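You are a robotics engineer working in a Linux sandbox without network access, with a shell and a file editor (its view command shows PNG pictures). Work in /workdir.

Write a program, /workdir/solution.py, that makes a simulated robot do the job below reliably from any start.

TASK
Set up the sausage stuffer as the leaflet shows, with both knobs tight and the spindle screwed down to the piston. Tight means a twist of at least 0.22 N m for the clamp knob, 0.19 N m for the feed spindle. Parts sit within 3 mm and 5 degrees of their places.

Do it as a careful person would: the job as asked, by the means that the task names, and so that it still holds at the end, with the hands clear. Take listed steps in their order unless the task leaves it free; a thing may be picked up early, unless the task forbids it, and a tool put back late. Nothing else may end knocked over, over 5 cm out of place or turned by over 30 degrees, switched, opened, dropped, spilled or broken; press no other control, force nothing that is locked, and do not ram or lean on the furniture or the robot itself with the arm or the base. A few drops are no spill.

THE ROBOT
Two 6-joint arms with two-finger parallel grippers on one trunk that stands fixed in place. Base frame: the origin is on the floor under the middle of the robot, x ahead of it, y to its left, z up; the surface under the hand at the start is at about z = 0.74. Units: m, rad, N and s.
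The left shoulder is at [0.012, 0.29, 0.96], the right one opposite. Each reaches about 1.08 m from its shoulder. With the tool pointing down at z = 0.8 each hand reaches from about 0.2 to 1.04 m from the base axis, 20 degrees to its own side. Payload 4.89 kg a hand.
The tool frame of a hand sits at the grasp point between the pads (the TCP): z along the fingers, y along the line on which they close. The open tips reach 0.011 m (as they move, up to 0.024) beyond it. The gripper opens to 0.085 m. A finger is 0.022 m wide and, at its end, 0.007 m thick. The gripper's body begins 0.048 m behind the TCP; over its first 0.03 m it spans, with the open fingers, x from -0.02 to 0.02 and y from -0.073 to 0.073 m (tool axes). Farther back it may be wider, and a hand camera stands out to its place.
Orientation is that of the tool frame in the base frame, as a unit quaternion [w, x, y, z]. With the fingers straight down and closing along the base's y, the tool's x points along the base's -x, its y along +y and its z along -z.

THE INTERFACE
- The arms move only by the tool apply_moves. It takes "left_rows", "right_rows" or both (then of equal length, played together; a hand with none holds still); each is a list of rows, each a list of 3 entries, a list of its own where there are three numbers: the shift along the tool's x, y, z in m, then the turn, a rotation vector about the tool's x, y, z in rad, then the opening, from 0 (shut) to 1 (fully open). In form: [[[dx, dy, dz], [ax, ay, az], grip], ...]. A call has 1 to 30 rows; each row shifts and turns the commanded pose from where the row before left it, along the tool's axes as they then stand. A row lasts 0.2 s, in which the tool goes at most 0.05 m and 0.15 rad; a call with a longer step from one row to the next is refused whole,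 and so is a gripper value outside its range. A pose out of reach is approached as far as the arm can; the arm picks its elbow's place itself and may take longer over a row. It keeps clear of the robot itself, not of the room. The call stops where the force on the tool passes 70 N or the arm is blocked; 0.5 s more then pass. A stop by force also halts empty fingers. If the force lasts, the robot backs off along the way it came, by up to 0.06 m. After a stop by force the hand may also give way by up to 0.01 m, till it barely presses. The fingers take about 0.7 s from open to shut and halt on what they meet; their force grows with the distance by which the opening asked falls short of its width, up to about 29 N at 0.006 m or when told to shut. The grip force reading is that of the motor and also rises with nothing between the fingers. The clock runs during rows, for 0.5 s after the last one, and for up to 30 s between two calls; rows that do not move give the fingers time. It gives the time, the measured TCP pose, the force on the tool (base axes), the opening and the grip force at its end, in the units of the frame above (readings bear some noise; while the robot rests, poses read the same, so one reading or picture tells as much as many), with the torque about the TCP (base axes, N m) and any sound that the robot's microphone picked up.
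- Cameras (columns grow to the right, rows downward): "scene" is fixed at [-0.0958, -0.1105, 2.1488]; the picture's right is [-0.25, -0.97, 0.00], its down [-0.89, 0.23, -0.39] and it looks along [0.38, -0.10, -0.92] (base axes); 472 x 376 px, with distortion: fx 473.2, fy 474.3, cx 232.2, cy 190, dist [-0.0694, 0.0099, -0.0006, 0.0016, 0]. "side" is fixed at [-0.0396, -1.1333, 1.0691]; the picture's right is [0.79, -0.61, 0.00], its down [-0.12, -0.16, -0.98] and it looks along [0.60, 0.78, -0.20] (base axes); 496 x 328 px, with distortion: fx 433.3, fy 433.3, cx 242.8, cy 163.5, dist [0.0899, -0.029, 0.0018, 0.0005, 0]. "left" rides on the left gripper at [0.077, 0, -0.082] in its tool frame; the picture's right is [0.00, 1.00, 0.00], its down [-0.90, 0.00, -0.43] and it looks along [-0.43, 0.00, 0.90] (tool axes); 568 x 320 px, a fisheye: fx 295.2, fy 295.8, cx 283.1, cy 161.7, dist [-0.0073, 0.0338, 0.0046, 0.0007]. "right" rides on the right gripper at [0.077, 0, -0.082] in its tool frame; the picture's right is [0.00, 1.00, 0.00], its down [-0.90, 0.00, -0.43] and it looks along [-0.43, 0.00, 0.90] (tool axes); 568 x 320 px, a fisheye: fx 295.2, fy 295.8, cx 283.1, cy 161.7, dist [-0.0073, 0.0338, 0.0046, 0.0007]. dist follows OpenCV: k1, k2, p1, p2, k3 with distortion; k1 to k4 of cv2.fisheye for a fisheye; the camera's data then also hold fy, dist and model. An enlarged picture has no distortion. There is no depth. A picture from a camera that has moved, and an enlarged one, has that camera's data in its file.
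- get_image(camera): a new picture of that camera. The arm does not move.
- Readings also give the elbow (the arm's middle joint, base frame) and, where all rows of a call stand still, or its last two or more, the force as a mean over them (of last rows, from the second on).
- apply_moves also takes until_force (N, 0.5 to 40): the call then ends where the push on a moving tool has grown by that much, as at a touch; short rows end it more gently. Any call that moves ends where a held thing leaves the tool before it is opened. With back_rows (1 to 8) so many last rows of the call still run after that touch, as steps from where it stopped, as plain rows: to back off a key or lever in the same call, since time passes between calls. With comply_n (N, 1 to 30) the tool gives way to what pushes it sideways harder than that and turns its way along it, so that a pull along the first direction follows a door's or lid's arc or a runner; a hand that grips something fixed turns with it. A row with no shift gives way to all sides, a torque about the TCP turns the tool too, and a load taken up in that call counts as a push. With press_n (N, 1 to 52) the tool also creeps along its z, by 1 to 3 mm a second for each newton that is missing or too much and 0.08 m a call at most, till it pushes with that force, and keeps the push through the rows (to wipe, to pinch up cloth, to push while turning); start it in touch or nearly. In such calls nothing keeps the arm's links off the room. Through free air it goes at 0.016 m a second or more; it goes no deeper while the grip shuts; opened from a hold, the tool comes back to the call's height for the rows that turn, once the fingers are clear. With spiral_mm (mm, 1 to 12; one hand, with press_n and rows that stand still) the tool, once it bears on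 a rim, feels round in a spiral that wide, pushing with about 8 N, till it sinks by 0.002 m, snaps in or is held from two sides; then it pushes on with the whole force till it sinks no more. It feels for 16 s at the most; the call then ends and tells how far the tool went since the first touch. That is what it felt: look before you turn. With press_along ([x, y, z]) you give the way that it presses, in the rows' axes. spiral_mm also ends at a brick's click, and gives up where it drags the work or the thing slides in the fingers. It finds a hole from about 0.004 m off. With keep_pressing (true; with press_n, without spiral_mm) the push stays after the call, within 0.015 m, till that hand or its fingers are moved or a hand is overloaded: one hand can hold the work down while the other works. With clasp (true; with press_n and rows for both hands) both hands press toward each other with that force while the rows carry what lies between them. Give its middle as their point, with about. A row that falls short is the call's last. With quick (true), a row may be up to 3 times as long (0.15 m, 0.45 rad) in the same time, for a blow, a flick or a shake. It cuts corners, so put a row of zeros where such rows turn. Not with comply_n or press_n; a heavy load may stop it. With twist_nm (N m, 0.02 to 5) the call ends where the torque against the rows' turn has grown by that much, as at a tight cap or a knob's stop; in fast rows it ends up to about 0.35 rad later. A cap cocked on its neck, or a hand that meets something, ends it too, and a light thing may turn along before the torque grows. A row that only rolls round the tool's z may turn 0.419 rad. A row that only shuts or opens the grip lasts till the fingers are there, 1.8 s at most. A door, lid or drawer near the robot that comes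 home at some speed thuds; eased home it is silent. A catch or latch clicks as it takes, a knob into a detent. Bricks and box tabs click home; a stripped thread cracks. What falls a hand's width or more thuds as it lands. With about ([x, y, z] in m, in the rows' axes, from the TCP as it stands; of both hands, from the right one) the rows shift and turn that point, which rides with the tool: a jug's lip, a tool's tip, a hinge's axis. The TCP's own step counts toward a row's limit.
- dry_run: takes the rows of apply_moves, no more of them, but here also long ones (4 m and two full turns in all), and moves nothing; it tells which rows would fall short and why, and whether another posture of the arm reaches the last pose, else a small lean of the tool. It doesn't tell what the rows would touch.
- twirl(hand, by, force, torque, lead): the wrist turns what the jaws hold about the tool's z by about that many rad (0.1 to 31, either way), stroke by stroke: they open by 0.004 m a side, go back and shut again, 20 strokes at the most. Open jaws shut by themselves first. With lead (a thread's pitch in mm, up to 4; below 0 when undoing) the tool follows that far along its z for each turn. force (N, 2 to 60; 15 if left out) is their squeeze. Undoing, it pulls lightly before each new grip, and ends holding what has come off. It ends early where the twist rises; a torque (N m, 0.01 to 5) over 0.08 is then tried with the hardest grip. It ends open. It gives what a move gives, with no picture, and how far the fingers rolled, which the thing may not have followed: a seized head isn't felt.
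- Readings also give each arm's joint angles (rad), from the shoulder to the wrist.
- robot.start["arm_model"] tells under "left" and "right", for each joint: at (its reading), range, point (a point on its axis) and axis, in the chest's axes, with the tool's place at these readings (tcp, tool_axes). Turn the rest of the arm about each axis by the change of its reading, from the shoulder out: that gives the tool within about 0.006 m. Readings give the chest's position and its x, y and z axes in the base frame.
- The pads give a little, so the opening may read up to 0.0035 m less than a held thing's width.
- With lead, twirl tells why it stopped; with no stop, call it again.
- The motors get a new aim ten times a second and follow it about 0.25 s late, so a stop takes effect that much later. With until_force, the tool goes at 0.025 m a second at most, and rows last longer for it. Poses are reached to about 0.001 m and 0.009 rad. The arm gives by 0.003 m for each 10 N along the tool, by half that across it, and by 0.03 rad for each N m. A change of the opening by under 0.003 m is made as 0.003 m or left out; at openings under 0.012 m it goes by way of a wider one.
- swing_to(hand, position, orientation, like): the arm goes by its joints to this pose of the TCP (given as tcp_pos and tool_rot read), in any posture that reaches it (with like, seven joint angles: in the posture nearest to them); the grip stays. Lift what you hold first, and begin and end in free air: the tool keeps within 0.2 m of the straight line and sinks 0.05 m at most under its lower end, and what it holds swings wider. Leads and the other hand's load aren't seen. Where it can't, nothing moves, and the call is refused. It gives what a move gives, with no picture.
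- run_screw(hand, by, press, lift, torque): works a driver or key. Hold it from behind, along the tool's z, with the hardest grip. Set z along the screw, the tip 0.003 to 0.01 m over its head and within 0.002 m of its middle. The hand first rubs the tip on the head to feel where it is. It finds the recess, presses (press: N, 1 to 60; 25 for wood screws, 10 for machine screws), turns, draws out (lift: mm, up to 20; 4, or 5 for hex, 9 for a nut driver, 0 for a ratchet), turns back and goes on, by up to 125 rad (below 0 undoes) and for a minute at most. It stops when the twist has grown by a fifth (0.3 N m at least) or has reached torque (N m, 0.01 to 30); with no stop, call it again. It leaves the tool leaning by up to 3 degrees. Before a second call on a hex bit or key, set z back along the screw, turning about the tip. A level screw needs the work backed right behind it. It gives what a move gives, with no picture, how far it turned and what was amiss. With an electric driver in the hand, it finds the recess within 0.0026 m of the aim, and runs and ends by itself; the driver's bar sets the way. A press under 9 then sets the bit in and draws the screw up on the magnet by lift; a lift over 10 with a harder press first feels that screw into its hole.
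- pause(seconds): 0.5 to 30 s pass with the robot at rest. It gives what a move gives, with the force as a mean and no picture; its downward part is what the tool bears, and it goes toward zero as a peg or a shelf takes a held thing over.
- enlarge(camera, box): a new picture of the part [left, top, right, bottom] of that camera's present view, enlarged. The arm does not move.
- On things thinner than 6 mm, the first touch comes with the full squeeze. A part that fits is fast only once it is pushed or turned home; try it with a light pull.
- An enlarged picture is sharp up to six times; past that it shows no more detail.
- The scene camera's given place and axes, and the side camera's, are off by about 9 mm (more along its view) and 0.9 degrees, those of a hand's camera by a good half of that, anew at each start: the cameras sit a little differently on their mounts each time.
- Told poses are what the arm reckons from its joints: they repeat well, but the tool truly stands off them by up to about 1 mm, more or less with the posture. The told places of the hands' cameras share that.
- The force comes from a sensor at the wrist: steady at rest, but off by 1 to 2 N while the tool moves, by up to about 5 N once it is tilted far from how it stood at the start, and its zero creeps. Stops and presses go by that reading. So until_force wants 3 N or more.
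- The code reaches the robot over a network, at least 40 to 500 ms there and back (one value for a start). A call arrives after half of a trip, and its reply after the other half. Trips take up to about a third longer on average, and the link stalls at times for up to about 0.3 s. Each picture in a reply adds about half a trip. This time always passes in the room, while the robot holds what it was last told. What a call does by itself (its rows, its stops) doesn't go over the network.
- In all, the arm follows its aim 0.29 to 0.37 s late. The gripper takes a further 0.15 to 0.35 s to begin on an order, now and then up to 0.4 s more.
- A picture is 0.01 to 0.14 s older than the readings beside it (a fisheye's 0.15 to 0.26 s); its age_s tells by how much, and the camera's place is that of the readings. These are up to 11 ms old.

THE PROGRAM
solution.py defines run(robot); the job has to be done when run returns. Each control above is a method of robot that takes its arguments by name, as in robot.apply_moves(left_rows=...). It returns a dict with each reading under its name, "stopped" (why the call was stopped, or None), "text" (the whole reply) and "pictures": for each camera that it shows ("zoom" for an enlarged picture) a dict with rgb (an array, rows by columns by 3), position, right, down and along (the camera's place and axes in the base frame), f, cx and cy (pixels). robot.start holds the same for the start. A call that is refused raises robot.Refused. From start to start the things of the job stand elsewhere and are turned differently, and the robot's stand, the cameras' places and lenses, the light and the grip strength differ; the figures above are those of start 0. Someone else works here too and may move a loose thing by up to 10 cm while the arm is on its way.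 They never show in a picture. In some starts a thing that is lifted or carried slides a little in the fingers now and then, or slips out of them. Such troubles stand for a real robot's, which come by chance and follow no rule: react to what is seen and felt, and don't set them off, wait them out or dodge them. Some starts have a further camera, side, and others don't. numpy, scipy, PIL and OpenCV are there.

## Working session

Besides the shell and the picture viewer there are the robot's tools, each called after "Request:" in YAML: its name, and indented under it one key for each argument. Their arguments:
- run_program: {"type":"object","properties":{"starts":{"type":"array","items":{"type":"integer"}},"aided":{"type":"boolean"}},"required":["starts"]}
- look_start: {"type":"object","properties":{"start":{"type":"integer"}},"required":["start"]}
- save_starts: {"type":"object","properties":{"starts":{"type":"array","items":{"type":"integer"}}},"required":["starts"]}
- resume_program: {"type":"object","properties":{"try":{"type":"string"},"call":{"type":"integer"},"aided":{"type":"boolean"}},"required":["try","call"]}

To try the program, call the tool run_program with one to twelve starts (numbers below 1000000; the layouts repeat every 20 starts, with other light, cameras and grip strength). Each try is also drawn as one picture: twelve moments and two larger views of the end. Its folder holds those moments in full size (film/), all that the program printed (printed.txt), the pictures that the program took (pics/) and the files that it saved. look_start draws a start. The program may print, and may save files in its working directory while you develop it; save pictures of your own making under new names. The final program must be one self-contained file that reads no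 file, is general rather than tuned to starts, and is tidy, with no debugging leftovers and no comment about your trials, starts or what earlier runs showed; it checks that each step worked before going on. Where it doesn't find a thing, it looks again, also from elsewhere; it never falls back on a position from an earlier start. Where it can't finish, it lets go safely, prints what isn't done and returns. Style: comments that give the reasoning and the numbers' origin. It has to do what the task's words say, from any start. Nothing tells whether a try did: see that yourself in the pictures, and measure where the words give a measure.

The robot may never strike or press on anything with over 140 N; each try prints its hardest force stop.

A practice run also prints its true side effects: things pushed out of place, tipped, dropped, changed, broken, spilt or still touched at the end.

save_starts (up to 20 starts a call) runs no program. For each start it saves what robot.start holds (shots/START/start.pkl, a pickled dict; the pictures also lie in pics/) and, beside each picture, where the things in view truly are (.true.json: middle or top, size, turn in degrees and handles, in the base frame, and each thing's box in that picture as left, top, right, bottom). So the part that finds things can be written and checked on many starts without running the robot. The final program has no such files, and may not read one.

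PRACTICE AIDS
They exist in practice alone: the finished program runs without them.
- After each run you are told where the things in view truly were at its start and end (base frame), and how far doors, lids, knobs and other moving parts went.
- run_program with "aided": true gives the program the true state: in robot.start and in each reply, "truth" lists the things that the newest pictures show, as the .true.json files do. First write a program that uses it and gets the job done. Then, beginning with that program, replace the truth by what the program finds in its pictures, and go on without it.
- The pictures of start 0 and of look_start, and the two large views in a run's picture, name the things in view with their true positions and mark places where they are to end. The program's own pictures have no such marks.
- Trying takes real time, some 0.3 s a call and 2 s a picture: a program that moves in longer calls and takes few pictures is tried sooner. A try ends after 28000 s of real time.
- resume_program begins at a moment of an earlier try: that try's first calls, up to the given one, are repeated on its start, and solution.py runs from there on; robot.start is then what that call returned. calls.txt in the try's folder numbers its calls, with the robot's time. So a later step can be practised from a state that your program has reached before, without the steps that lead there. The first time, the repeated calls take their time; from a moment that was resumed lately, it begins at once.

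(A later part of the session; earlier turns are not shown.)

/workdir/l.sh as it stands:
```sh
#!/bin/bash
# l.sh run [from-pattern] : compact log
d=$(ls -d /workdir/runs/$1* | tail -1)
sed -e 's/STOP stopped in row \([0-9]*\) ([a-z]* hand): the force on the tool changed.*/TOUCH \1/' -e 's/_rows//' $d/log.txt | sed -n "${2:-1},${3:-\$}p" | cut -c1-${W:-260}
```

```bash
cd /workdir && W=200 ./l.sh 022 | grep -v '# fit.* check' | sed -n '12,75p'
```

```text
208 mv right=3 t=387.3 p=[0.4138,-0.2432,0.9602] F=[-0.49,0.51,0.56] M=[-0.04,-0.1,0.02] gap=0.0313 g=28.5 q6=-2.562  
209 mv right=12 until_force=4 t=390.5 p=[0.4137,-0.2428,0.9548] F=[-0.7,0.3,0.2] M=[-0.05,-0.09,-0.01] gap=0.0313 g=28.4 q6=-2.564  
210 mv right=7 until_force=4 t=392.1 p=[0.4133,-0.2428,0.9522] F=[-0.3,0.0,1.5] M=[0.04,0.01,0.02] gap=0.0313 g=28.5 q6=-2.564 TOUCH 4
   # fit 211 measure_hold 0.71 d [0.03, 0.0, 0.02, 0.01, -0.12, -0.07]
212 mv right=1 t=393.4 p=[0.4134,-0.2428,0.9521] F=[-3.6,0.4,4.7] M=[0.06,0.09,0.0] gap=0.0313 g=28.3 q6=-2.564  
213 mv right=30 twist_nm=0.1 t=404.2 p=[0.4139,-0.2436,0.9515] F=[-1.1,-3.8,0.6] M=[0.02,0.03,0.03] gap=0.0313 g=28.7 q6=1.559  
214 mv right=11 twist_nm=0.1 t=407.2 p=[0.4133,-0.2434,0.9513] F=[-4.0,-2.2,0.7] M=[0.0,0.03,0.02] gap=0.0313 g=28.7 q6=2.944  
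215 mv right=4 t=408.9 p=[0.4133,-0.2434,0.9513] F=[0.3,0.46,-8.38] M=[0.01,-0.03,-0.03] gap=0.0313 g=28.7 q6=2.943  
216 mv right=3 t=411.7 p=[0.4133,-0.2434,0.9513] F=[-0.21,-0.02,-0.03] M=[0.01,-0.02,0.01] gap=0.0456 g=0.0 q6=2.941  
217 mv right=17 t=415.9 p=[0.414,-0.2435,0.9541] F=[-0.13,0.12,0.35] M=[-0.03,-0.05,0.0] gap=0.0456 g=0.0 q6=-2.55  
218 mv right=2 t=417.1 p=[0.4139,-0.2436,0.9511] F=[0.0,-0.1,0.0] M=[-0.01,0.0,-0.01] gap=0.0456 g=0.0 q6=-2.564  
219 mv right=3 t=418.9 p=[0.414,-0.2434,0.9512] F=[-0.02,0.41,0.34] M=[-0.04,-0.06,0.03] gap=0.0313 g=29.2 q6=-2.564  
220 mv right=15 twist_nm=0.1 t=422.7 p=[0.414,-0.2433,0.9502] F=[-0.4,-0.2,2.9] M=[-0.01,-0.02,0.03] gap=0.0313 g=28.4 q6=2.955  
221 mv right=3 t=424.5 p=[0.4142,-0.2431,0.949] F=[-0.65,0.08,1.17] M=[-0.07,-0.12,-0.01] gap=0.0456 g=0.1 q6=2.946  
222 mv right=17 t=428.7 p=[0.4141,-0.243,0.9493] F=[-0.43,0.38,0.64] M=[-0.04,-0.08,-0.02] gap=0.0456 g=0.0 q6=-2.548  
223 mv right=2 t=429.9 p=[0.4141,-0.2432,0.9504] F=[-0.4,0.4,0.5] M=[-0.05,-0.04,-0.02] gap=0.0456 g=0.0 q6=-2.538  
224 mv right=3 t=431.9 p=[0.4141,-0.2433,0.9502] F=[-0.69,0.27,0.57] M=[-0.11,-0.05,-0.02] gap=0.0313 g=29.3 q6=-2.538  
225 mv right=15 twist_nm=0.1 t=437.3 p=[0.414,-0.2433,0.9492] F=[-0.4,0.3,2.7] M=[-0.06,-0.01,0.02] gap=0.0313 g=28.8 q6=2.95  
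226 mv right=3 t=439.5 p=[0.414,-0.2432,0.9482] F=[-0.25,0.13,0.95] M=[-0.02,0.01,0.0] gap=0.0456 g=0.0 q6=2.95  
227 mv right=17 t=443.7 p=[0.4139,-0.2431,0.9483] F=[-0.36,0.01,1.03] M=[0.03,0.0,-0.02] gap=0.0456 g=0.1 q6=-2.552  
228 mv right=2 t=444.9 p=[0.4138,-0.2432,0.9496] F=[-0.4,-0.2,0.7] M=[0.01,-0.05,-0.01] gap=0.0456 g=0.1 q6=-2.552  
229 mv right=3 t=446.7 p=[0.4137,-0.2433,0.9496] F=[-0.59,-0.68,0.98] M=[-0.02,-0.02,0.0] gap=0.0313 g=29.1 q6=-2.552  
230 mv right=15 twist_nm=0.1 t=452.1 p=[0.4138,-0.2431,0.9484] F=[-0.4,0.0,3.5] M=[-0.04,0.02,0.04] gap=0.0313 g=28.4 q6=2.953  
231 mv right=3 t=453.9 p=[0.4139,-0.2434,0.9473] F=[-0.09,0.0,0.78] M=[0.01,-0.01,0.0] gap=0.0456 g=0.1 q6=2.953  
232 mv right=17 t=458.1 p=[0.4138,-0.2434,0.9473] F=[-0.24,0.11,0.63] M=[0.01,-0.02,-0.02] gap=0.0456 g=0.1 q6=-2.548  
233 mv right=2 t=459.3 p=[0.4137,-0.2434,0.9486] F=[-0.1,0.2,0.4] M=[-0.02,-0.01,-0.02] gap=0.0456 g=0.0 q6=-2.548  
234 mv right=3 t=461.1 p=[0.4137,-0.2433,0.9486] F=[-0.17,0.37,0.3] M=[0.0,0.0,-0.02] gap=0.0315 g=28.9 q6=-2.548  
235 mv right=15 twist_nm=0.1 t=466.1 p=[0.4138,-0.2433,0.9474] F=[-1.1,-0.3,3.3] M=[0.03,0.12,0.03] gap=0.0315 g=28.9 q6=2.958  
236 mv right=3 t=467.9 p=[0.4136,-0.2433,0.9473] F=[-0.49,-0.24,0.93] M=[0.07,-0.02,0.0] gap=0.0456 g=0.1 q6=2.955  
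237 mv right=17 t=472.1 p=[0.4143,-0.2433,0.9473] F=[-0.13,0.33,0.71] M=[-0.06,0.01,-0.02] gap=0.0456 g=0.0 q6=-2.546  
238 mv right=2 t=473.3 p=[0.4143,-0.2434,0.9473] F=[0.1,0.5,0.9] M=[-0.07,0.01,-0.01] gap=0.0456 g=0.1 q6=-2.545  
239 mv right=3 t=475.1 p=[0.4143,-0.2434,0.9473] F=[-0.31,0.31,0.9] M=[-0.12,-0.03,0.0] gap=0.0315 g=28.7 q6=-2.539  
240 mv right=15 twist_nm=0.1 t=479.3 p=[0.4142,-0.243,0.9463] F=[-0.9,0.0,3.1] M=[-0.09,-0.07,0.03] gap=0.0315 g=28.9 q6=2.953  
241 mv right=3 t=481.1 p=[0.4144,-0.243,0.9455] F=[-0.44,-0.03,1.15] M=[0.02,-0.03,0.0] gap=0.0456 g=0.1 q6=2.944  
242 mv right=17 t=485.3 p=[0.4144,-0.2429,0.9456] F=[-0.36,0.53,0.59] M=[-0.15,0.0,0.02] gap=0.0456 g=0.2 q6=-2.548  
243 mv right=2 t=486.5 p=[0.4144,-0.2429,0.9456] F=[0.0,0.9,0.4] M=[-0.12,0.0,0.02] gap=0.0456 g=0.1 q6=-2.548  
244 mv right=3 t=488.4 p=[0.4142,-0.2432,0.9455] F=[-0.79,-0.58,0.63] M=[-0.03,0.06,-0.02] gap=0.0313 g=29.1 q6=-2.545  
245 mv right=15 twist_nm=0.1 t=491.8 p=[0.4138,-0.2431,0.9442] F=[0.9,0.1,0.8] M=[0.11,-0.04,-0.25] gap=0.0313 g=28.7 q6=2.307 STOP stopped in row 14 (right hand): the torque grew by the amount asked;
246 mv right=3 twist_nm=0.1 t=492.8 p=[0.4138,-0.2431,0.9441] F=[0.4,-1.1,0.9] M=[0.12,0.23,-0.28] gap=0.0313 g=28.9 q6=2.316 STOP stopped in row 2 (right hand): the torque grew by the amount asked; t
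247 mv right=3 twist_nm=0.1 t=493.8 p=[0.4138,-0.2431,0.9441] F=[2.2,0.3,0.9] M=[-0.2,-0.07,-0.32] gap=0.0313 g=28.9 q6=2.323 STOP stopped in row 2 (right hand): the torque grew by the amount asked; t
248 mv right=3 twist_nm=0.1 t=494.8 p=[0.4138,-0.2431,0.944] F=[-0.9,0.3,1.0] M=[-0.09,0.12,-0.36] gap=0.0313 g=29.4 q6=2.346 STOP stopped in row 2 (right hand): the torque grew by the amount asked; t
249 mv right=3 twist_nm=0.1 t=495.7 p=[0.4138,-0.2431,0.944] F=[0.7,-0.3,0.9] M=[0.12,0.18,-0.36] gap=0.0313 g=29.0 q6=2.358 STOP stopped in row 2 (right hand): the torque grew by the amount asked; th
250 mv right=3 twist_nm=0.1 t=496.7 p=[0.4138,-0.2432,0.9439] F=[-0.2,0.1,0.5] M=[0.05,-0.03,-0.38] gap=0.0313 g=29.1 q6=2.388 STOP stopped in row 2 (right hand): the torque grew by the amount asked; 
251 mv right=3 twist_nm=0.1 t=497.7 p=[0.4138,-0.2432,0.9438] F=[-1.4,1.0,0.2] M=[-0.15,-0.24,-0.44] gap=0.0313 g=28.5 q6=2.396 STOP stopped in row 2 (right hand): the torque grew by the amount asked;
252 mv right=3 twist_nm=0.1 t=498.7 p=[0.4138,-0.2431,0.9438] F=[-0.6,0.6,0.5] M=[-0.03,-0.22,-0.44] gap=0.0313 g=28.9 q6=2.419 STOP stopped in row 2 (right hand): the torque grew by the amount asked;
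253 mv right=3 twist_nm=0.1 t=499.6 p=[0.4138,-0.2431,0.9437] F=[-0.3,1.0,0.6] M=[-0.07,-0.04,-0.47] gap=0.0313 g=28.6 q6=2.436 STOP stopped in row 2 (right hand): the torque grew by the amount asked;
254 mv right=3 twist_nm=0.1 t=500.6 p=[0.4141,-0.243,0.9438] F=[-0.5,1.1,0.9] M=[-0.07,-0.12,-0.49] gap=0.0313 g=28.9 q6=2.459 STOP stopped in row 2 (right hand): the torque grew by the amount asked; 
255 mv right=3 twist_nm=0.1 t=501.6 p=[0.4142,-0.2429,0.9437] F=[0.7,1.1,0.5] M=[-0.03,0.1,-0.53] gap=0.0313 g=28.6 q6=2.484 STOP stopped in row 2 (right hand): the torque grew by the amount asked; th
256 mv right=3 twist_nm=0.1 t=502.6 p=[0.4142,-0.243,0.9437] F=[-0.4,0.6,0.7] M=[0.01,-0.09,-0.56] gap=0.0313 g=28.0 q6=2.505 STOP stopped in row 2 (right hand): the torque grew by the amount asked; t
257 mv right=3 twist_nm=0.1 t=503.6 p=[0.4142,-0.243,0.9437] F=[0.1,0.4,0.4] M=[-0.01,0.02,-0.57] gap=0.0313 g=28.8 q6=2.524 STOP stopped in row 2 (right hand): the torque grew by the amount asked; th
258 mv right=3 twist_nm=0.1 t=504.6 p=[0.4142,-0.2429,0.9437] F=[-0.3,0.5,0.7] M=[-0.03,0.0,-0.62] gap=0.0315 g=28.7 q6=2.548 STOP stopped in row 2 (right hand): the torque grew by the amount asked; t
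259 mv right=3 twist_nm=0.1 t=505.6 p=[0.4143,-0.243,0.9436] F=[-2.1,0.3,0.7] M=[-0.06,-0.21,-0.67] gap=0.0315 g=28.6 q6=2.571 STOP stopped in row 2 (right hand): the torque grew by the amount asked; 
260 mv right=2 twist_nm=0.1 t=506.6 p=[0.4144,-0.2429,0.9435] F=[-0.5,-0.6,-0.3] M=[0.08,-0.04,-0.47] gap=0.0323 g=28.7 q6=2.59 STOP stopped in row 2 (right hand): the torque grew by the amount asked;
261 mv right=2 twist_nm=0.1 t=507.7 p=[0.4146,-0.2428,0.9435] F=[1.1,-0.5,1.0] M=[-0.01,0.11,-0.05] gap=0.0315 g=28.4 q6=2.69 STOP stopped in row 2 (right hand): the torque grew by the amount asked; t
262 mv right=2 twist_nm=0.1 t=508.6 p=[0.4144,-0.2428,0.9436] F=[0.4,0.1,0.2] M=[-0.02,-0.03,0.04] gap=0.0315 g=28.7 q6=2.693 STOP stopped in row 2 (right hand): the torque grew by the amount asked; t
263 mv right=2 twist_nm=0.1 t=509.6 p=[0.4143,-0.2428,0.9436] F=[-0.6,0.4,0.5] M=[-0.05,-0.07,-0.27] gap=0.0315 g=28.5 q6=2.705 STOP stopped in row 2 (right hand): the torque grew by the amount asked;
264 mv right=2 twist_nm=0.1 t=510.6 p=[0.4144,-0.2428,0.9436] F=[-0.3,1.1,0.3] M=[-0.26,-0.04,-0.03] gap=0.0315 g=28.9 q6=2.705 STOP stopped in row 2 (right hand): the torque grew by the amount asked;
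265 mv right=2 twist_nm=0.1 t=511.5 p=[0.4143,-0.2428,0.9436] F=[-0.7,0.3,0.4] M=[0.06,-0.07,-0.19] gap=0.0315 g=28.7 q6=2.714 STOP stopped in row 2 (right hand): the torque grew by the amount asked; 
266 mv right=2 twist_nm=0.1 t=512.5 p=[0.4143,-0.2428,0.9435] F=[0.1,0.4,0.2] M=[0.09,0.02,-0.21] gap=0.0315 g=28.9 q6=2.717 STOP stopped in row 2 (right hand): the torque grew by the amount asked; th
267 mv right=2 twist_nm=0.1 t=513.5 p=[0.4143,-0.2428,0.9435] F=[-0.7,0.2,0.5] M=[-0.09,-0.11,0.03] gap=0.0315 g=28.3 q6=2.712 STOP stopped in row 2 (right hand): the torque grew by the amount asked; 
268 mv right=2 twist_nm=0.1 t=514.4 p=[0.4143,-0.2428,0.9435] F=[-0.7,0.1,0.0] M=[-0.18,-0.13,-0.22] gap=0.0315 g=28.9 q6=2.721 STOP stopped in row 2 (right hand): the torque grew by the amount asked;
269 mv right=2 twist_nm=0.1 t=515.3 p=[0.4144,-0.2427,0.9434] F=[0.1,0.8,0.1] M=[0.0,0.04,-0.01] gap=0.0315 g=28.7 q6=2.714 STOP stopped in row 2 (right hand): the torque grew by the amount asked; the
270 mv right=2 twist_nm=0.1 t=516.3 p=[0.4143,-0.2428,0.9434] F=[-0.7,0.5,0.8] M=[0.01,-0.02,-0.23] gap=0.0315 g=29.1 q6=2.724 STOP stopped in row 2 (right hand): the torque grew by the amount asked; 
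271 mv right=2 twist_nm=0.1 t=517.2 p=[0.4144,-0.2428,0.9434] F=[0.3,0.4,0.1] M=[-0.03,0.01,-0.04] gap=0.0315 g=28.7 q6=2.719 STOP stopped in row 2 (right hand): the torque grew by the amount asked; t
```

```bash
cd /workdir && grep -m1 '^245 ' runs/022_start0/log.txt; W=400 ./l.sh 022 | sed -e 's/STOP stopped in row \([0-9]*\).*torque grew.*/TWIST \1/' -e 's/ twist_nm=0.1//' -e 's/ mv / /' -e 's/ g=[0-9.]*//' | awk '$1>=272 && $1<=283 || /#/ && /CHECK|sight_frame|^   # \[/' | cut -c1-170; echo ...;  W=400 ./l.sh 022 | sed -e 's/STOP stopped in row \([0-9]*\).*torque grew.*/TWIST \1/' -e 's/ twist_nm=0.1//' -e 's/ mv / /' -e 's/ g=[0-9.]*//' | awk '$1>=333 && $1<=348' | cut -c1-170
```

```text
245 mv right_rows=15 twist_nm=0.1 t=491.8 p=[0.4138,-0.2431,0.9442] F=[0.9,0.1,0.8] M=[0.11,-0.04,-0.25] gap=0.0313 g=28.7 q6=2.307 STOP stopped in row 14 (right hand): the torque grew by the amount asked; the commanded pose is now the measured one stopped in row 14 (right hand): the torque grew by the amount asked; the commanded pose is now the measured one
   # fit 207 sight_frame 0.98 d [0.78, -0.41, 0.31, -0.01, -0.0, 0.24]
272 right=2 t=518.2 p=[0.4143,-0.2428,0.9433] F=[-0.7,0.6,0.0] M=[0.02,-0.1,-0.22] gap=0.0315 q6=2.728 TWIST 2
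273 right=2 t=519.2 p=[0.4144,-0.2427,0.9433] F=[0.1,0.1,0.3] M=[0.09,0.02,-0.21] gap=0.0315 q6=2.731 TWIST 2
274 right=2 t=520.1 p=[0.4144,-0.2427,0.9433] F=[-0.2,0.0,0.1] M=[0.08,-0.13,-0.05] gap=0.0315 q6=2.726 TWIST 2
275 right=2 t=521.1 p=[0.4144,-0.2427,0.9433] F=[-0.4,1.1,0.6] M=[-0.15,-0.05,-0.15] gap=0.0315 q6=2.735 TWIST 2
276 right=2 t=522.1 p=[0.4144,-0.2427,0.9432] F=[0.1,0.5,0.9] M=[-0.04,0.04,-0.14] gap=0.0315 q6=2.737 TWIST 2
277 right=2 t=523.0 p=[0.4145,-0.2427,0.9432] F=[-0.2,-0.2,0.0] M=[0.09,-0.09,0.1] gap=0.0315 q6=2.735 TWIST 2
278 right=3 t=524.4 p=[0.4146,-0.2427,0.9431] F=[-0.11,-0.9,0.45] M=[0.39,-0.02,0.44] gap=0.0319 q6=2.779  
279 right=3 t=526.2 p=[0.4146,-0.2427,0.9431] F=[-0.89,-0.29,0.18] M=[0.02,-0.13,-0.01] gap=0.0441 q6=2.798  
280 right=6 t=528.2 p=[0.4146,-0.2427,0.9882] F=[-0.6,0.6,-0.3] M=[-0.08,-0.08,-0.04] gap=0.0441 q6=2.798  
   # [69.52, -0.51, 173.62, 0.06, -0.17, -36.61]
281 pause seconds=0.5 t=529.4 p=[0.4147,-0.2427,0.9882] F=[-0.46,0.69,-0.21] M=[-0.09,-0.06,-0.04] gap=0.0441 q6=2.798  
   # CHECKPOINT knob0 281
283 right=23 t=535.2 p=[0.4743,-0.5326,0.9104] F=[-0.33,0.56,0.0] M=[-0.15,-0.05,-0.01] gap=0.0853 q6=-0.314  
   # fit 296 sight_frame 0.98 d [-0.26, 0.02, 0.12, 0.0, 0.01, -0.01]
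   # [-70.09, -0.21, 173.92, 0.06, -0.17, -34.72]
   # CHECKPOINT knob1 370
   # fit 399 sight_frame 1.0 d [-0.18, 0.7, -0.15, 0.02, -0.02, -0.34]
   # [0.45, -2.25, 156.75, -0.28, 0.11, 112.54]
   # CHECKPOINT spindle 475
...
333 right=15 t=664.0 p=[0.5539,-0.2512,0.9453] F=[0.4,-0.6,0.3] M=[0.04,0.04,-0.02] gap=0.0313 q6=2.951  
334 right=3 t=666.2 p=[0.5539,-0.2512,0.9453] F=[-0.16,-0.17,0.38] M=[0.01,0.0,-0.02] gap=0.0456 q6=2.951  
335 right=17 t=670.5 p=[0.5538,-0.2509,0.9453] F=[-0.34,0.29,0.07] M=[-0.05,-0.04,-0.01] gap=0.0456 q6=-2.552  
336 right=2 t=671.7 p=[0.5538,-0.2509,0.9453] F=[-0.7,0.2,0.2] M=[-0.02,-0.09,0.0] gap=0.0456 q6=-2.55  
337 right=3 t=673.7 p=[0.5537,-0.2514,0.9454] F=[-0.64,-0.73,0.02] M=[0.06,0.05,-0.05] gap=0.0313 q6=-2.55  
338 right=15 t=678.7 p=[0.5537,-0.2511,0.9442] F=[1.3,0.3,0.3] M=[-0.15,-0.02,-0.13] gap=0.0313 q6=2.152 TWIST 13
339 right=3 t=679.6 p=[0.5537,-0.2511,0.9441] F=[-0.1,0.5,0.6] M=[-0.04,-0.3,-0.18] gap=0.0313 q6=2.175 TWIST 2
340 right=3 t=680.6 p=[0.5537,-0.2511,0.9441] F=[0.1,-0.9,0.4] M=[0.1,0.07,-0.21] gap=0.0313 q6=2.231 TWIST 2
341 right=3 t=681.6 p=[0.5537,-0.2511,0.944] F=[0.6,0.7,0.5] M=[-0.03,0.29,-0.23] gap=0.0313 q6=2.215 TWIST 2
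342 right=3 t=682.5 p=[0.5537,-0.2511,0.944] F=[-2.9,0.7,2.2] M=[0.07,-0.07,-0.23] gap=0.0313 q6=2.243 TWIST 2
343 right=3 t=683.5 p=[0.5537,-0.2511,0.9439] F=[0.6,-0.2,-0.1] M=[0.17,-0.14,-0.25] gap=0.0313 q6=2.246 TWIST 2
344 right=3 t=684.5 p=[0.5537,-0.2511,0.9439] F=[-1.8,0.9,1.5] M=[-0.04,-0.1,-0.32] gap=0.0313 q6=2.279 TWIST 2
345 right=3 t=685.5 p=[0.5537,-0.251,0.9438] F=[1.6,0.4,0.0] M=[0.2,0.15,-0.31] gap=0.0313 q6=2.286 TWIST 2
346 right=3 t=686.5 p=[0.5537,-0.2511,0.9438] F=[-1.1,1.0,1.5] M=[-0.08,0.18,-0.36] gap=0.0313 q6=2.304 TWIST 2
347 right=3 t=687.4 p=[0.5537,-0.251,0.9438] F=[-0.9,1.5,-0.1] M=[-0.32,-0.26,-0.36] gap=0.0313 q6=2.33 TWIST 2
348 right=3 t=688.4 p=[0.5537,-0.251,0.9437] F=[0.8,0.4,-0.4] M=[0.06,-0.11,-0.41] gap=0.0313 q6=2.346 TWIST 2
```

```bash
cd /workdir && W=400 ./l.sh 022 | sed -e 's/STOP stopped in row \([0-9]*\).*torque grew.*/TWIST \1/' -e 's/ twist_nm=0.1//' -e 's/ mv / /' -e 's/ g=[0-9.]*//' | sed -n '/CHECKPOINT knob1/,$p' | sed -n '22,200p' | grep -v -E 'left=3 t|left=3 t' | cut -c1-150
```

```text
394 right=19 t=764.1 p=[0.4216,-0.6011,1.199] F=[-0.72,0.38,-0.15] M=[-0.1,-0.06,0.0] gap=0.026 q6=-0.808  
396 left=30 t=771.3 p=[0.4838,-0.2468,1.0544] F=[0.3,0.1,-0.8] M=[-0.03,0.07,0.0] gap=0.0296 q6=2.698  
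397 left=4 t=773.0 p=[0.4839,-0.247,1.04] F=[0.33,0.06,-0.76] M=[-0.03,0.07,0.0] gap=0.0296 q6=2.698  
   # fit 398 measure_hold 0.65 d [0.76, 0.15, -0.73, 0.28, -0.06, -0.2]
   # fit 399 sight_frame 1.0 d [-0.18, 0.7, -0.15, 0.02, -0.02, -0.34]
400 left=7 t=775.9 p=[0.4842,-0.2459,1.0298] F=[0.23,0.26,-0.76] M=[-0.02,0.07,0.0] gap=0.0296 q6=2.688  
401 left=8 t=778.4 p=[0.4835,-0.2458,1.0295] F=[0.49,0.08,-0.81] M=[-0.03,0.08,0.0] gap=0.0296 q6=2.688  
402 left=12 t=781.6 p=[0.4835,-0.2468,1.0299] F=[0.07,-0.13,-1.06] M=[0.01,-0.04,0.0] gap=0.0296 q6=2.69  
403 left=8 t=784.0 p=[0.4839,-0.2467,1.0299] F=[0.04,0.17,-0.95] M=[-0.04,0.02,-0.01] gap=0.0296 q6=2.688  
404 left=8 t=786.4 p=[0.4841,-0.2468,1.0296] F=[0.15,0.04,-0.83] M=[-0.02,-0.01,-0.01] gap=0.0296 q6=2.688  
405 left=10 until_force=4 t=789.2 p=[0.4838,-0.2467,1.0248] F=[0.1,0.3,-0.9] M=[-0.05,0.03,0.0] gap=0.0296 q6=2.69  
406 left=7 until_force=4 t=790.7 p=[0.4847,-0.2473,1.0234] F=[2.6,-1.3,-1.5] M=[-0.1,-0.04,-0.02] gap=0.0296 q6=2.688 TOUCH 4
   # fit 407 measure_hold 0.71 d [0.3, -0.1, 0.2, -0.31, -0.75, 0.11]
408 left=1 t=792.1 p=[0.4847,-0.2473,1.0234] F=[2.8,-4.4,-0.1] M=[-0.04,0.01,0.0] gap=0.0296 q6=2.688  
409 left=30 t=799.7 p=[0.4844,-0.2484,1.0209] F=[2.0,3.1,3.2] M=[-0.19,-0.16,0.04] gap=0.0296 q6=-1.429  
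410 left=12 t=802.9 p=[0.4843,-0.2477,1.0199] F=[5.2,-2.8,2.5] M=[0.15,-0.24,0.03] gap=0.0296 q6=-2.95  
411 left=4 t=804.5 p=[0.4844,-0.2478,1.0199] F=[2.75,-1.34,-1.27] M=[-0.03,-0.14,0.03] gap=0.0296 q6=-2.953  
413 left=11 t=809.5 p=[0.4829,-0.2473,1.0416] F=[0.15,0.08,0.7] M=[-0.07,0.07,-0.01] gap=0.0437 q6=0.192  
   # fit 414 sight_screw 0.77 d [0.01, 0.08, -0.56, 0.0, -0.0, -0.39]
415 left=7 t=812.1 p=[0.4834,-0.2475,1.0187] F=[0.0,0.0,0.6] M=[-0.02,0.01,0.0] gap=0.0437 q6=0.182  
417 left=9 t=817.1 p=[0.4855,-0.2485,1.0171] F=[5.8,-3.1,0.8] M=[-0.06,-0.19,0.05] gap=0.0296 q6=-2.951  
419 left=11 t=822.4 p=[0.4836,-0.2475,1.0386] F=[0.23,0.03,0.59] M=[-0.03,0.05,0.01] gap=0.0441 q6=0.194  
   # fit 420 sight_screw 0.77 d [-0.07, -0.01, 0.34, 0.0, -0.0, -0.41]
421 left=7 t=824.9 p=[0.4835,-0.2479,1.018] F=[0.2,0.0,0.7] M=[-0.02,0.04,0.0] gap=0.0437 q6=0.183  
423 left=9 t=829.8 p=[0.4852,-0.2483,1.0162] F=[6.0,-2.5,0.6] M=[-0.1,-0.15,0.04] gap=0.0296 q6=-2.953  
425 left=11 t=835.0 p=[0.4839,-0.2474,1.0371] F=[0.33,0.33,0.5] M=[-0.07,0.07,-0.01] gap=0.0437 q6=0.192  
   # fit 426 sight_screw 0.77 d [-0.01, 0.17, -0.7, 0.0, -0.0, -0.23]
427 left=7 t=837.6 p=[0.4841,-0.2474,1.0156] F=[0.4,0.2,0.5] M=[-0.05,0.07,0.0] gap=0.0437 q6=0.19  
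429 left=9 t=842.0 p=[0.4854,-0.2482,1.0138] F=[5.1,-1.9,0.5] M=[-0.1,-0.16,0.05] gap=0.0296 q6=-2.957  
431 left=11 t=847.2 p=[0.4838,-0.2477,1.0353] F=[0.05,0.29,0.6] M=[-0.06,0.07,-0.01] gap=0.0437 q6=0.19  
   # fit 432 sight_screw 0.78 d [-0.01, -0.13, -0.24, 0.0, -0.0, -0.5]
433 left=7 t=849.8 p=[0.4839,-0.2479,1.0135] F=[0.0,0.2,1.2] M=[-0.04,0.0,0.0] gap=0.0437 q6=0.182  
435 left=9 t=854.2 p=[0.4852,-0.2481,1.0118] F=[5.4,-1.4,0.3] M=[-0.12,-0.15,0.03] gap=0.0296 q6=-2.955  
437 left=11 t=859.6 p=[0.4842,-0.2479,1.0328] F=[0.12,0.24,0.59] M=[-0.05,0.05,-0.01] gap=0.0437 q6=0.188  
   # fit 438 sight_screw 0.79 d [0.15, 0.06, -0.31, 0.0, 0.0, -0.57]
439 left=7 t=862.2 p=[0.4836,-0.2478,1.0122] F=[0.3,0.1,0.8] M=[-0.03,0.06,0.0] gap=0.0437 q6=0.182  
441 left=9 t=866.8 p=[0.4852,-0.2481,1.0103] F=[6.3,-2.2,0.4] M=[-0.15,-0.11,0.04] gap=0.0296 q6=-2.955  
443 left=11 t=872.0 p=[0.4836,-0.2473,1.0309] F=[0.63,0.1,0.23] M=[-0.01,0.08,-0.01] gap=0.0437 q6=0.187  
   # fit 444 sight_screw 0.77 d [-0.03, -0.07, -0.84, -0.0, -0.0, -0.43]
445 left=7 t=874.5 p=[0.4837,-0.2472,1.01] F=[0.6,0.3,0.7] M=[-0.06,0.09,0.0] gap=0.0437 q6=0.18  
447 left=9 t=879.1 p=[0.4857,-0.2485,1.008] F=[6.1,-2.8,0.6] M=[-0.22,0.05,0.05] gap=0.0296 q6=-2.951  
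449 left=11 t=884.6 p=[0.4838,-0.2473,1.0289] F=[0.53,0.23,0.72] M=[-0.05,0.07,0.0] gap=0.0437 q6=0.192  
   # fit 450 sight_screw 0.77 d [0.03, 0.08, -0.5, 0.01, -0.0, -0.2]
451 left=7 t=887.1 p=[0.4844,-0.2484,1.008] F=[0.4,0.3,0.7] M=[-0.08,0.07,0.0] gap=0.0437 q6=0.192  
453 left=9 t=890.2 p=[0.4847,-0.248,1.0074] F=[0.7,0.7,0.5] M=[-0.02,0.03,-0.26] gap=0.0296 q6=-0.197 TWIST 3
454 left=8 t=891.1 p=[0.4848,-0.2481,1.0076] F=[0.4,-0.4,1.6] M=[-0.03,0.01,-0.31] gap=0.0296 q6=-0.236 TWIST 2
455 left=8 t=892.1 p=[0.4848,-0.2481,1.0078] F=[0.6,0.4,1.4] M=[-0.07,0.03,-0.31] gap=0.0292 q6=-0.284 TWIST 2
456 left=8 t=893.1 p=[0.4846,-0.2477,1.0081] F=[-0.4,0.2,1.1] M=[0.09,0.02,-0.15] gap=0.0296 q6=-0.332 TWIST 2
457 left=8 t=894.1 p=[0.4846,-0.2477,1.0081] F=[0.6,0.4,0.6] M=[-0.06,0.07,-0.21] gap=0.0296 q6=-0.36 TWIST 2
458 left=8 t=895.1 p=[0.4846,-0.2477,1.0081] F=[0.0,-0.1,0.5] M=[0.01,0.04,-0.26] gap=0.0296 q6=-0.412 TWIST 2
459 left=8 t=896.1 p=[0.4846,-0.2477,1.0081] F=[0.3,0.9,-0.2] M=[-0.11,0.06,-0.28] gap=0.0296 q6=-0.449 TWIST 2
460 left=8 t=897.1 p=[0.4846,-0.2476,1.008] F=[0.4,0.2,0.6] M=[0.0,0.07,-0.28] gap=0.0296 q6=-0.48 TWIST 2
461 left=8 t=898.1 p=[0.4846,-0.2476,1.0081] F=[0.4,0.1,0.4] M=[-0.04,0.08,-0.32] gap=0.0296 q6=-0.503 TWIST 2
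462 left=8 t=899.1 p=[0.4846,-0.2476,1.008] F=[0.6,0.4,0.3] M=[-0.02,0.14,-0.33] gap=0.0296 q6=-0.532 TWIST 2
463 left=8 t=900.0 p=[0.4846,-0.2476,1.008] F=[0.9,0.2,0.4] M=[0.0,0.13,-0.33] gap=0.0296 q6=-0.546 TWIST 2
464 left=8 t=901.0 p=[0.4846,-0.2476,1.0079] F=[0.1,0.3,0.2] M=[-0.03,0.06,-0.35] gap=0.0296 q6=-0.553 TWIST 2
465 left=7 t=902.0 p=[0.4844,-0.2471,1.0078] F=[-1.2,1.4,0.7] M=[0.11,-0.03,-0.32] gap=0.0296 q6=-0.592 TWIST 2
466 left=7 t=903.1 p=[0.4842,-0.2465,1.0077] F=[-0.5,3.0,1.6] M=[0.03,0.2,-0.3] gap=0.0296 q6=-0.757 TWIST 3
467 left=7 t=904.0 p=[0.4843,-0.2463,1.0077] F=[0.7,2.6,0.2] M=[-0.04,0.16,-0.31] gap=0.0296 q6=-0.754 TWIST 2
468 left=7 t=905.0 p=[0.4843,-0.2462,1.0077] F=[0.8,1.4,0.0] M=[-0.04,0.11,-0.33] gap=0.0296 q6=-0.771 TWIST 2
469 left=7 t=906.0 p=[0.4843,-0.2462,1.0077] F=[0.8,0.7,0.4] M=[-0.04,0.12,-0.34] gap=0.0296 q6=-0.801 TWIST 2
470 left=7 t=907.0 p=[0.4843,-0.2462,1.0077] F=[0.3,0.2,0.4] M=[-0.02,0.06,-0.17] gap=0.0296 q6=-0.801 TWIST 2
471 left=7 t=907.9 p=[0.4842,-0.246,1.0075] F=[0.4,1.7,0.1] M=[-0.07,0.18,-0.34] gap=0.0296 q6=-0.819 TWIST 2
472 left=7 t=909.0 p=[0.4843,-0.2457,1.0073] F=[0.1,0.8,0.4] M=[-0.03,0.11,0.34] gap=0.0296 q6=-0.93 TWIST 2
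474 left=6 t=912.8 p=[0.4842,-0.2456,1.0524] F=[0.6,0.3,0.0] M=[-0.06,0.1,-0.01] gap=0.042 q6=-0.963  
   # [0.45, -2.25, 156.75, -0.28, 0.11, 112.54]
475 pause seconds=0.5 t=914.0 p=[0.4217,-0.601,1.1991] F=[-0.81,0.8,0.1] M=[-0.13,-0.13,-0.01] gap=0.026 q6=-0.806  
   # CHECKPOINT spindle 475
```

```bash
cd /workdir && wc -l src/*.py dev/*.py && cat b.sh l.sh
```

```text
   98 src/a_base.py
   52 src/b0_solid.py
   79 src/b1_models.py
  193 src/b_arm.py
   26 src/c_cam.py
  179 src/d_fit.py
  135 src/e_find.py
  166 src/f_scene.py
  141 src/g_job.py
  143 src/h_pick.py
  121 src/i_place.py
   85 src/j_screw.py
   21 src/k_run.py
   20 dev/m_dry.py
   35 dev/m_survey.py
   22 dev/m_t1.py
   23 dev/m_t2.py
    6 dev/m_t3.py
   54 dev/m_views.py
   75 dev/rec.py
   87 dev/tools.py
 1761 total
#!/bin/bash
# build: b.sh [dev main]
cd /workdir
if [ -z "$1" ]; then cat src/*.py > solution.py; else cat src/*.py dev/rec.py "$@" > solution.py; fi
python3 -m py_compile solution.py && wc -l solution.py
#!/bin/bash
# l.sh run [from-pattern] : compact log
d=$(ls -d /workdir/runs/$1* | tail -1)
sed -e 's/STOP stopped in row \([0-9]*\) ([a-z]* hand): the force on the tool changed.*/TOUCH \1/' -e 's/_rows//' $d/log.txt | sed -n "${2:-1},${3:-\$}p" | cut -c1-${W:-260}
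```

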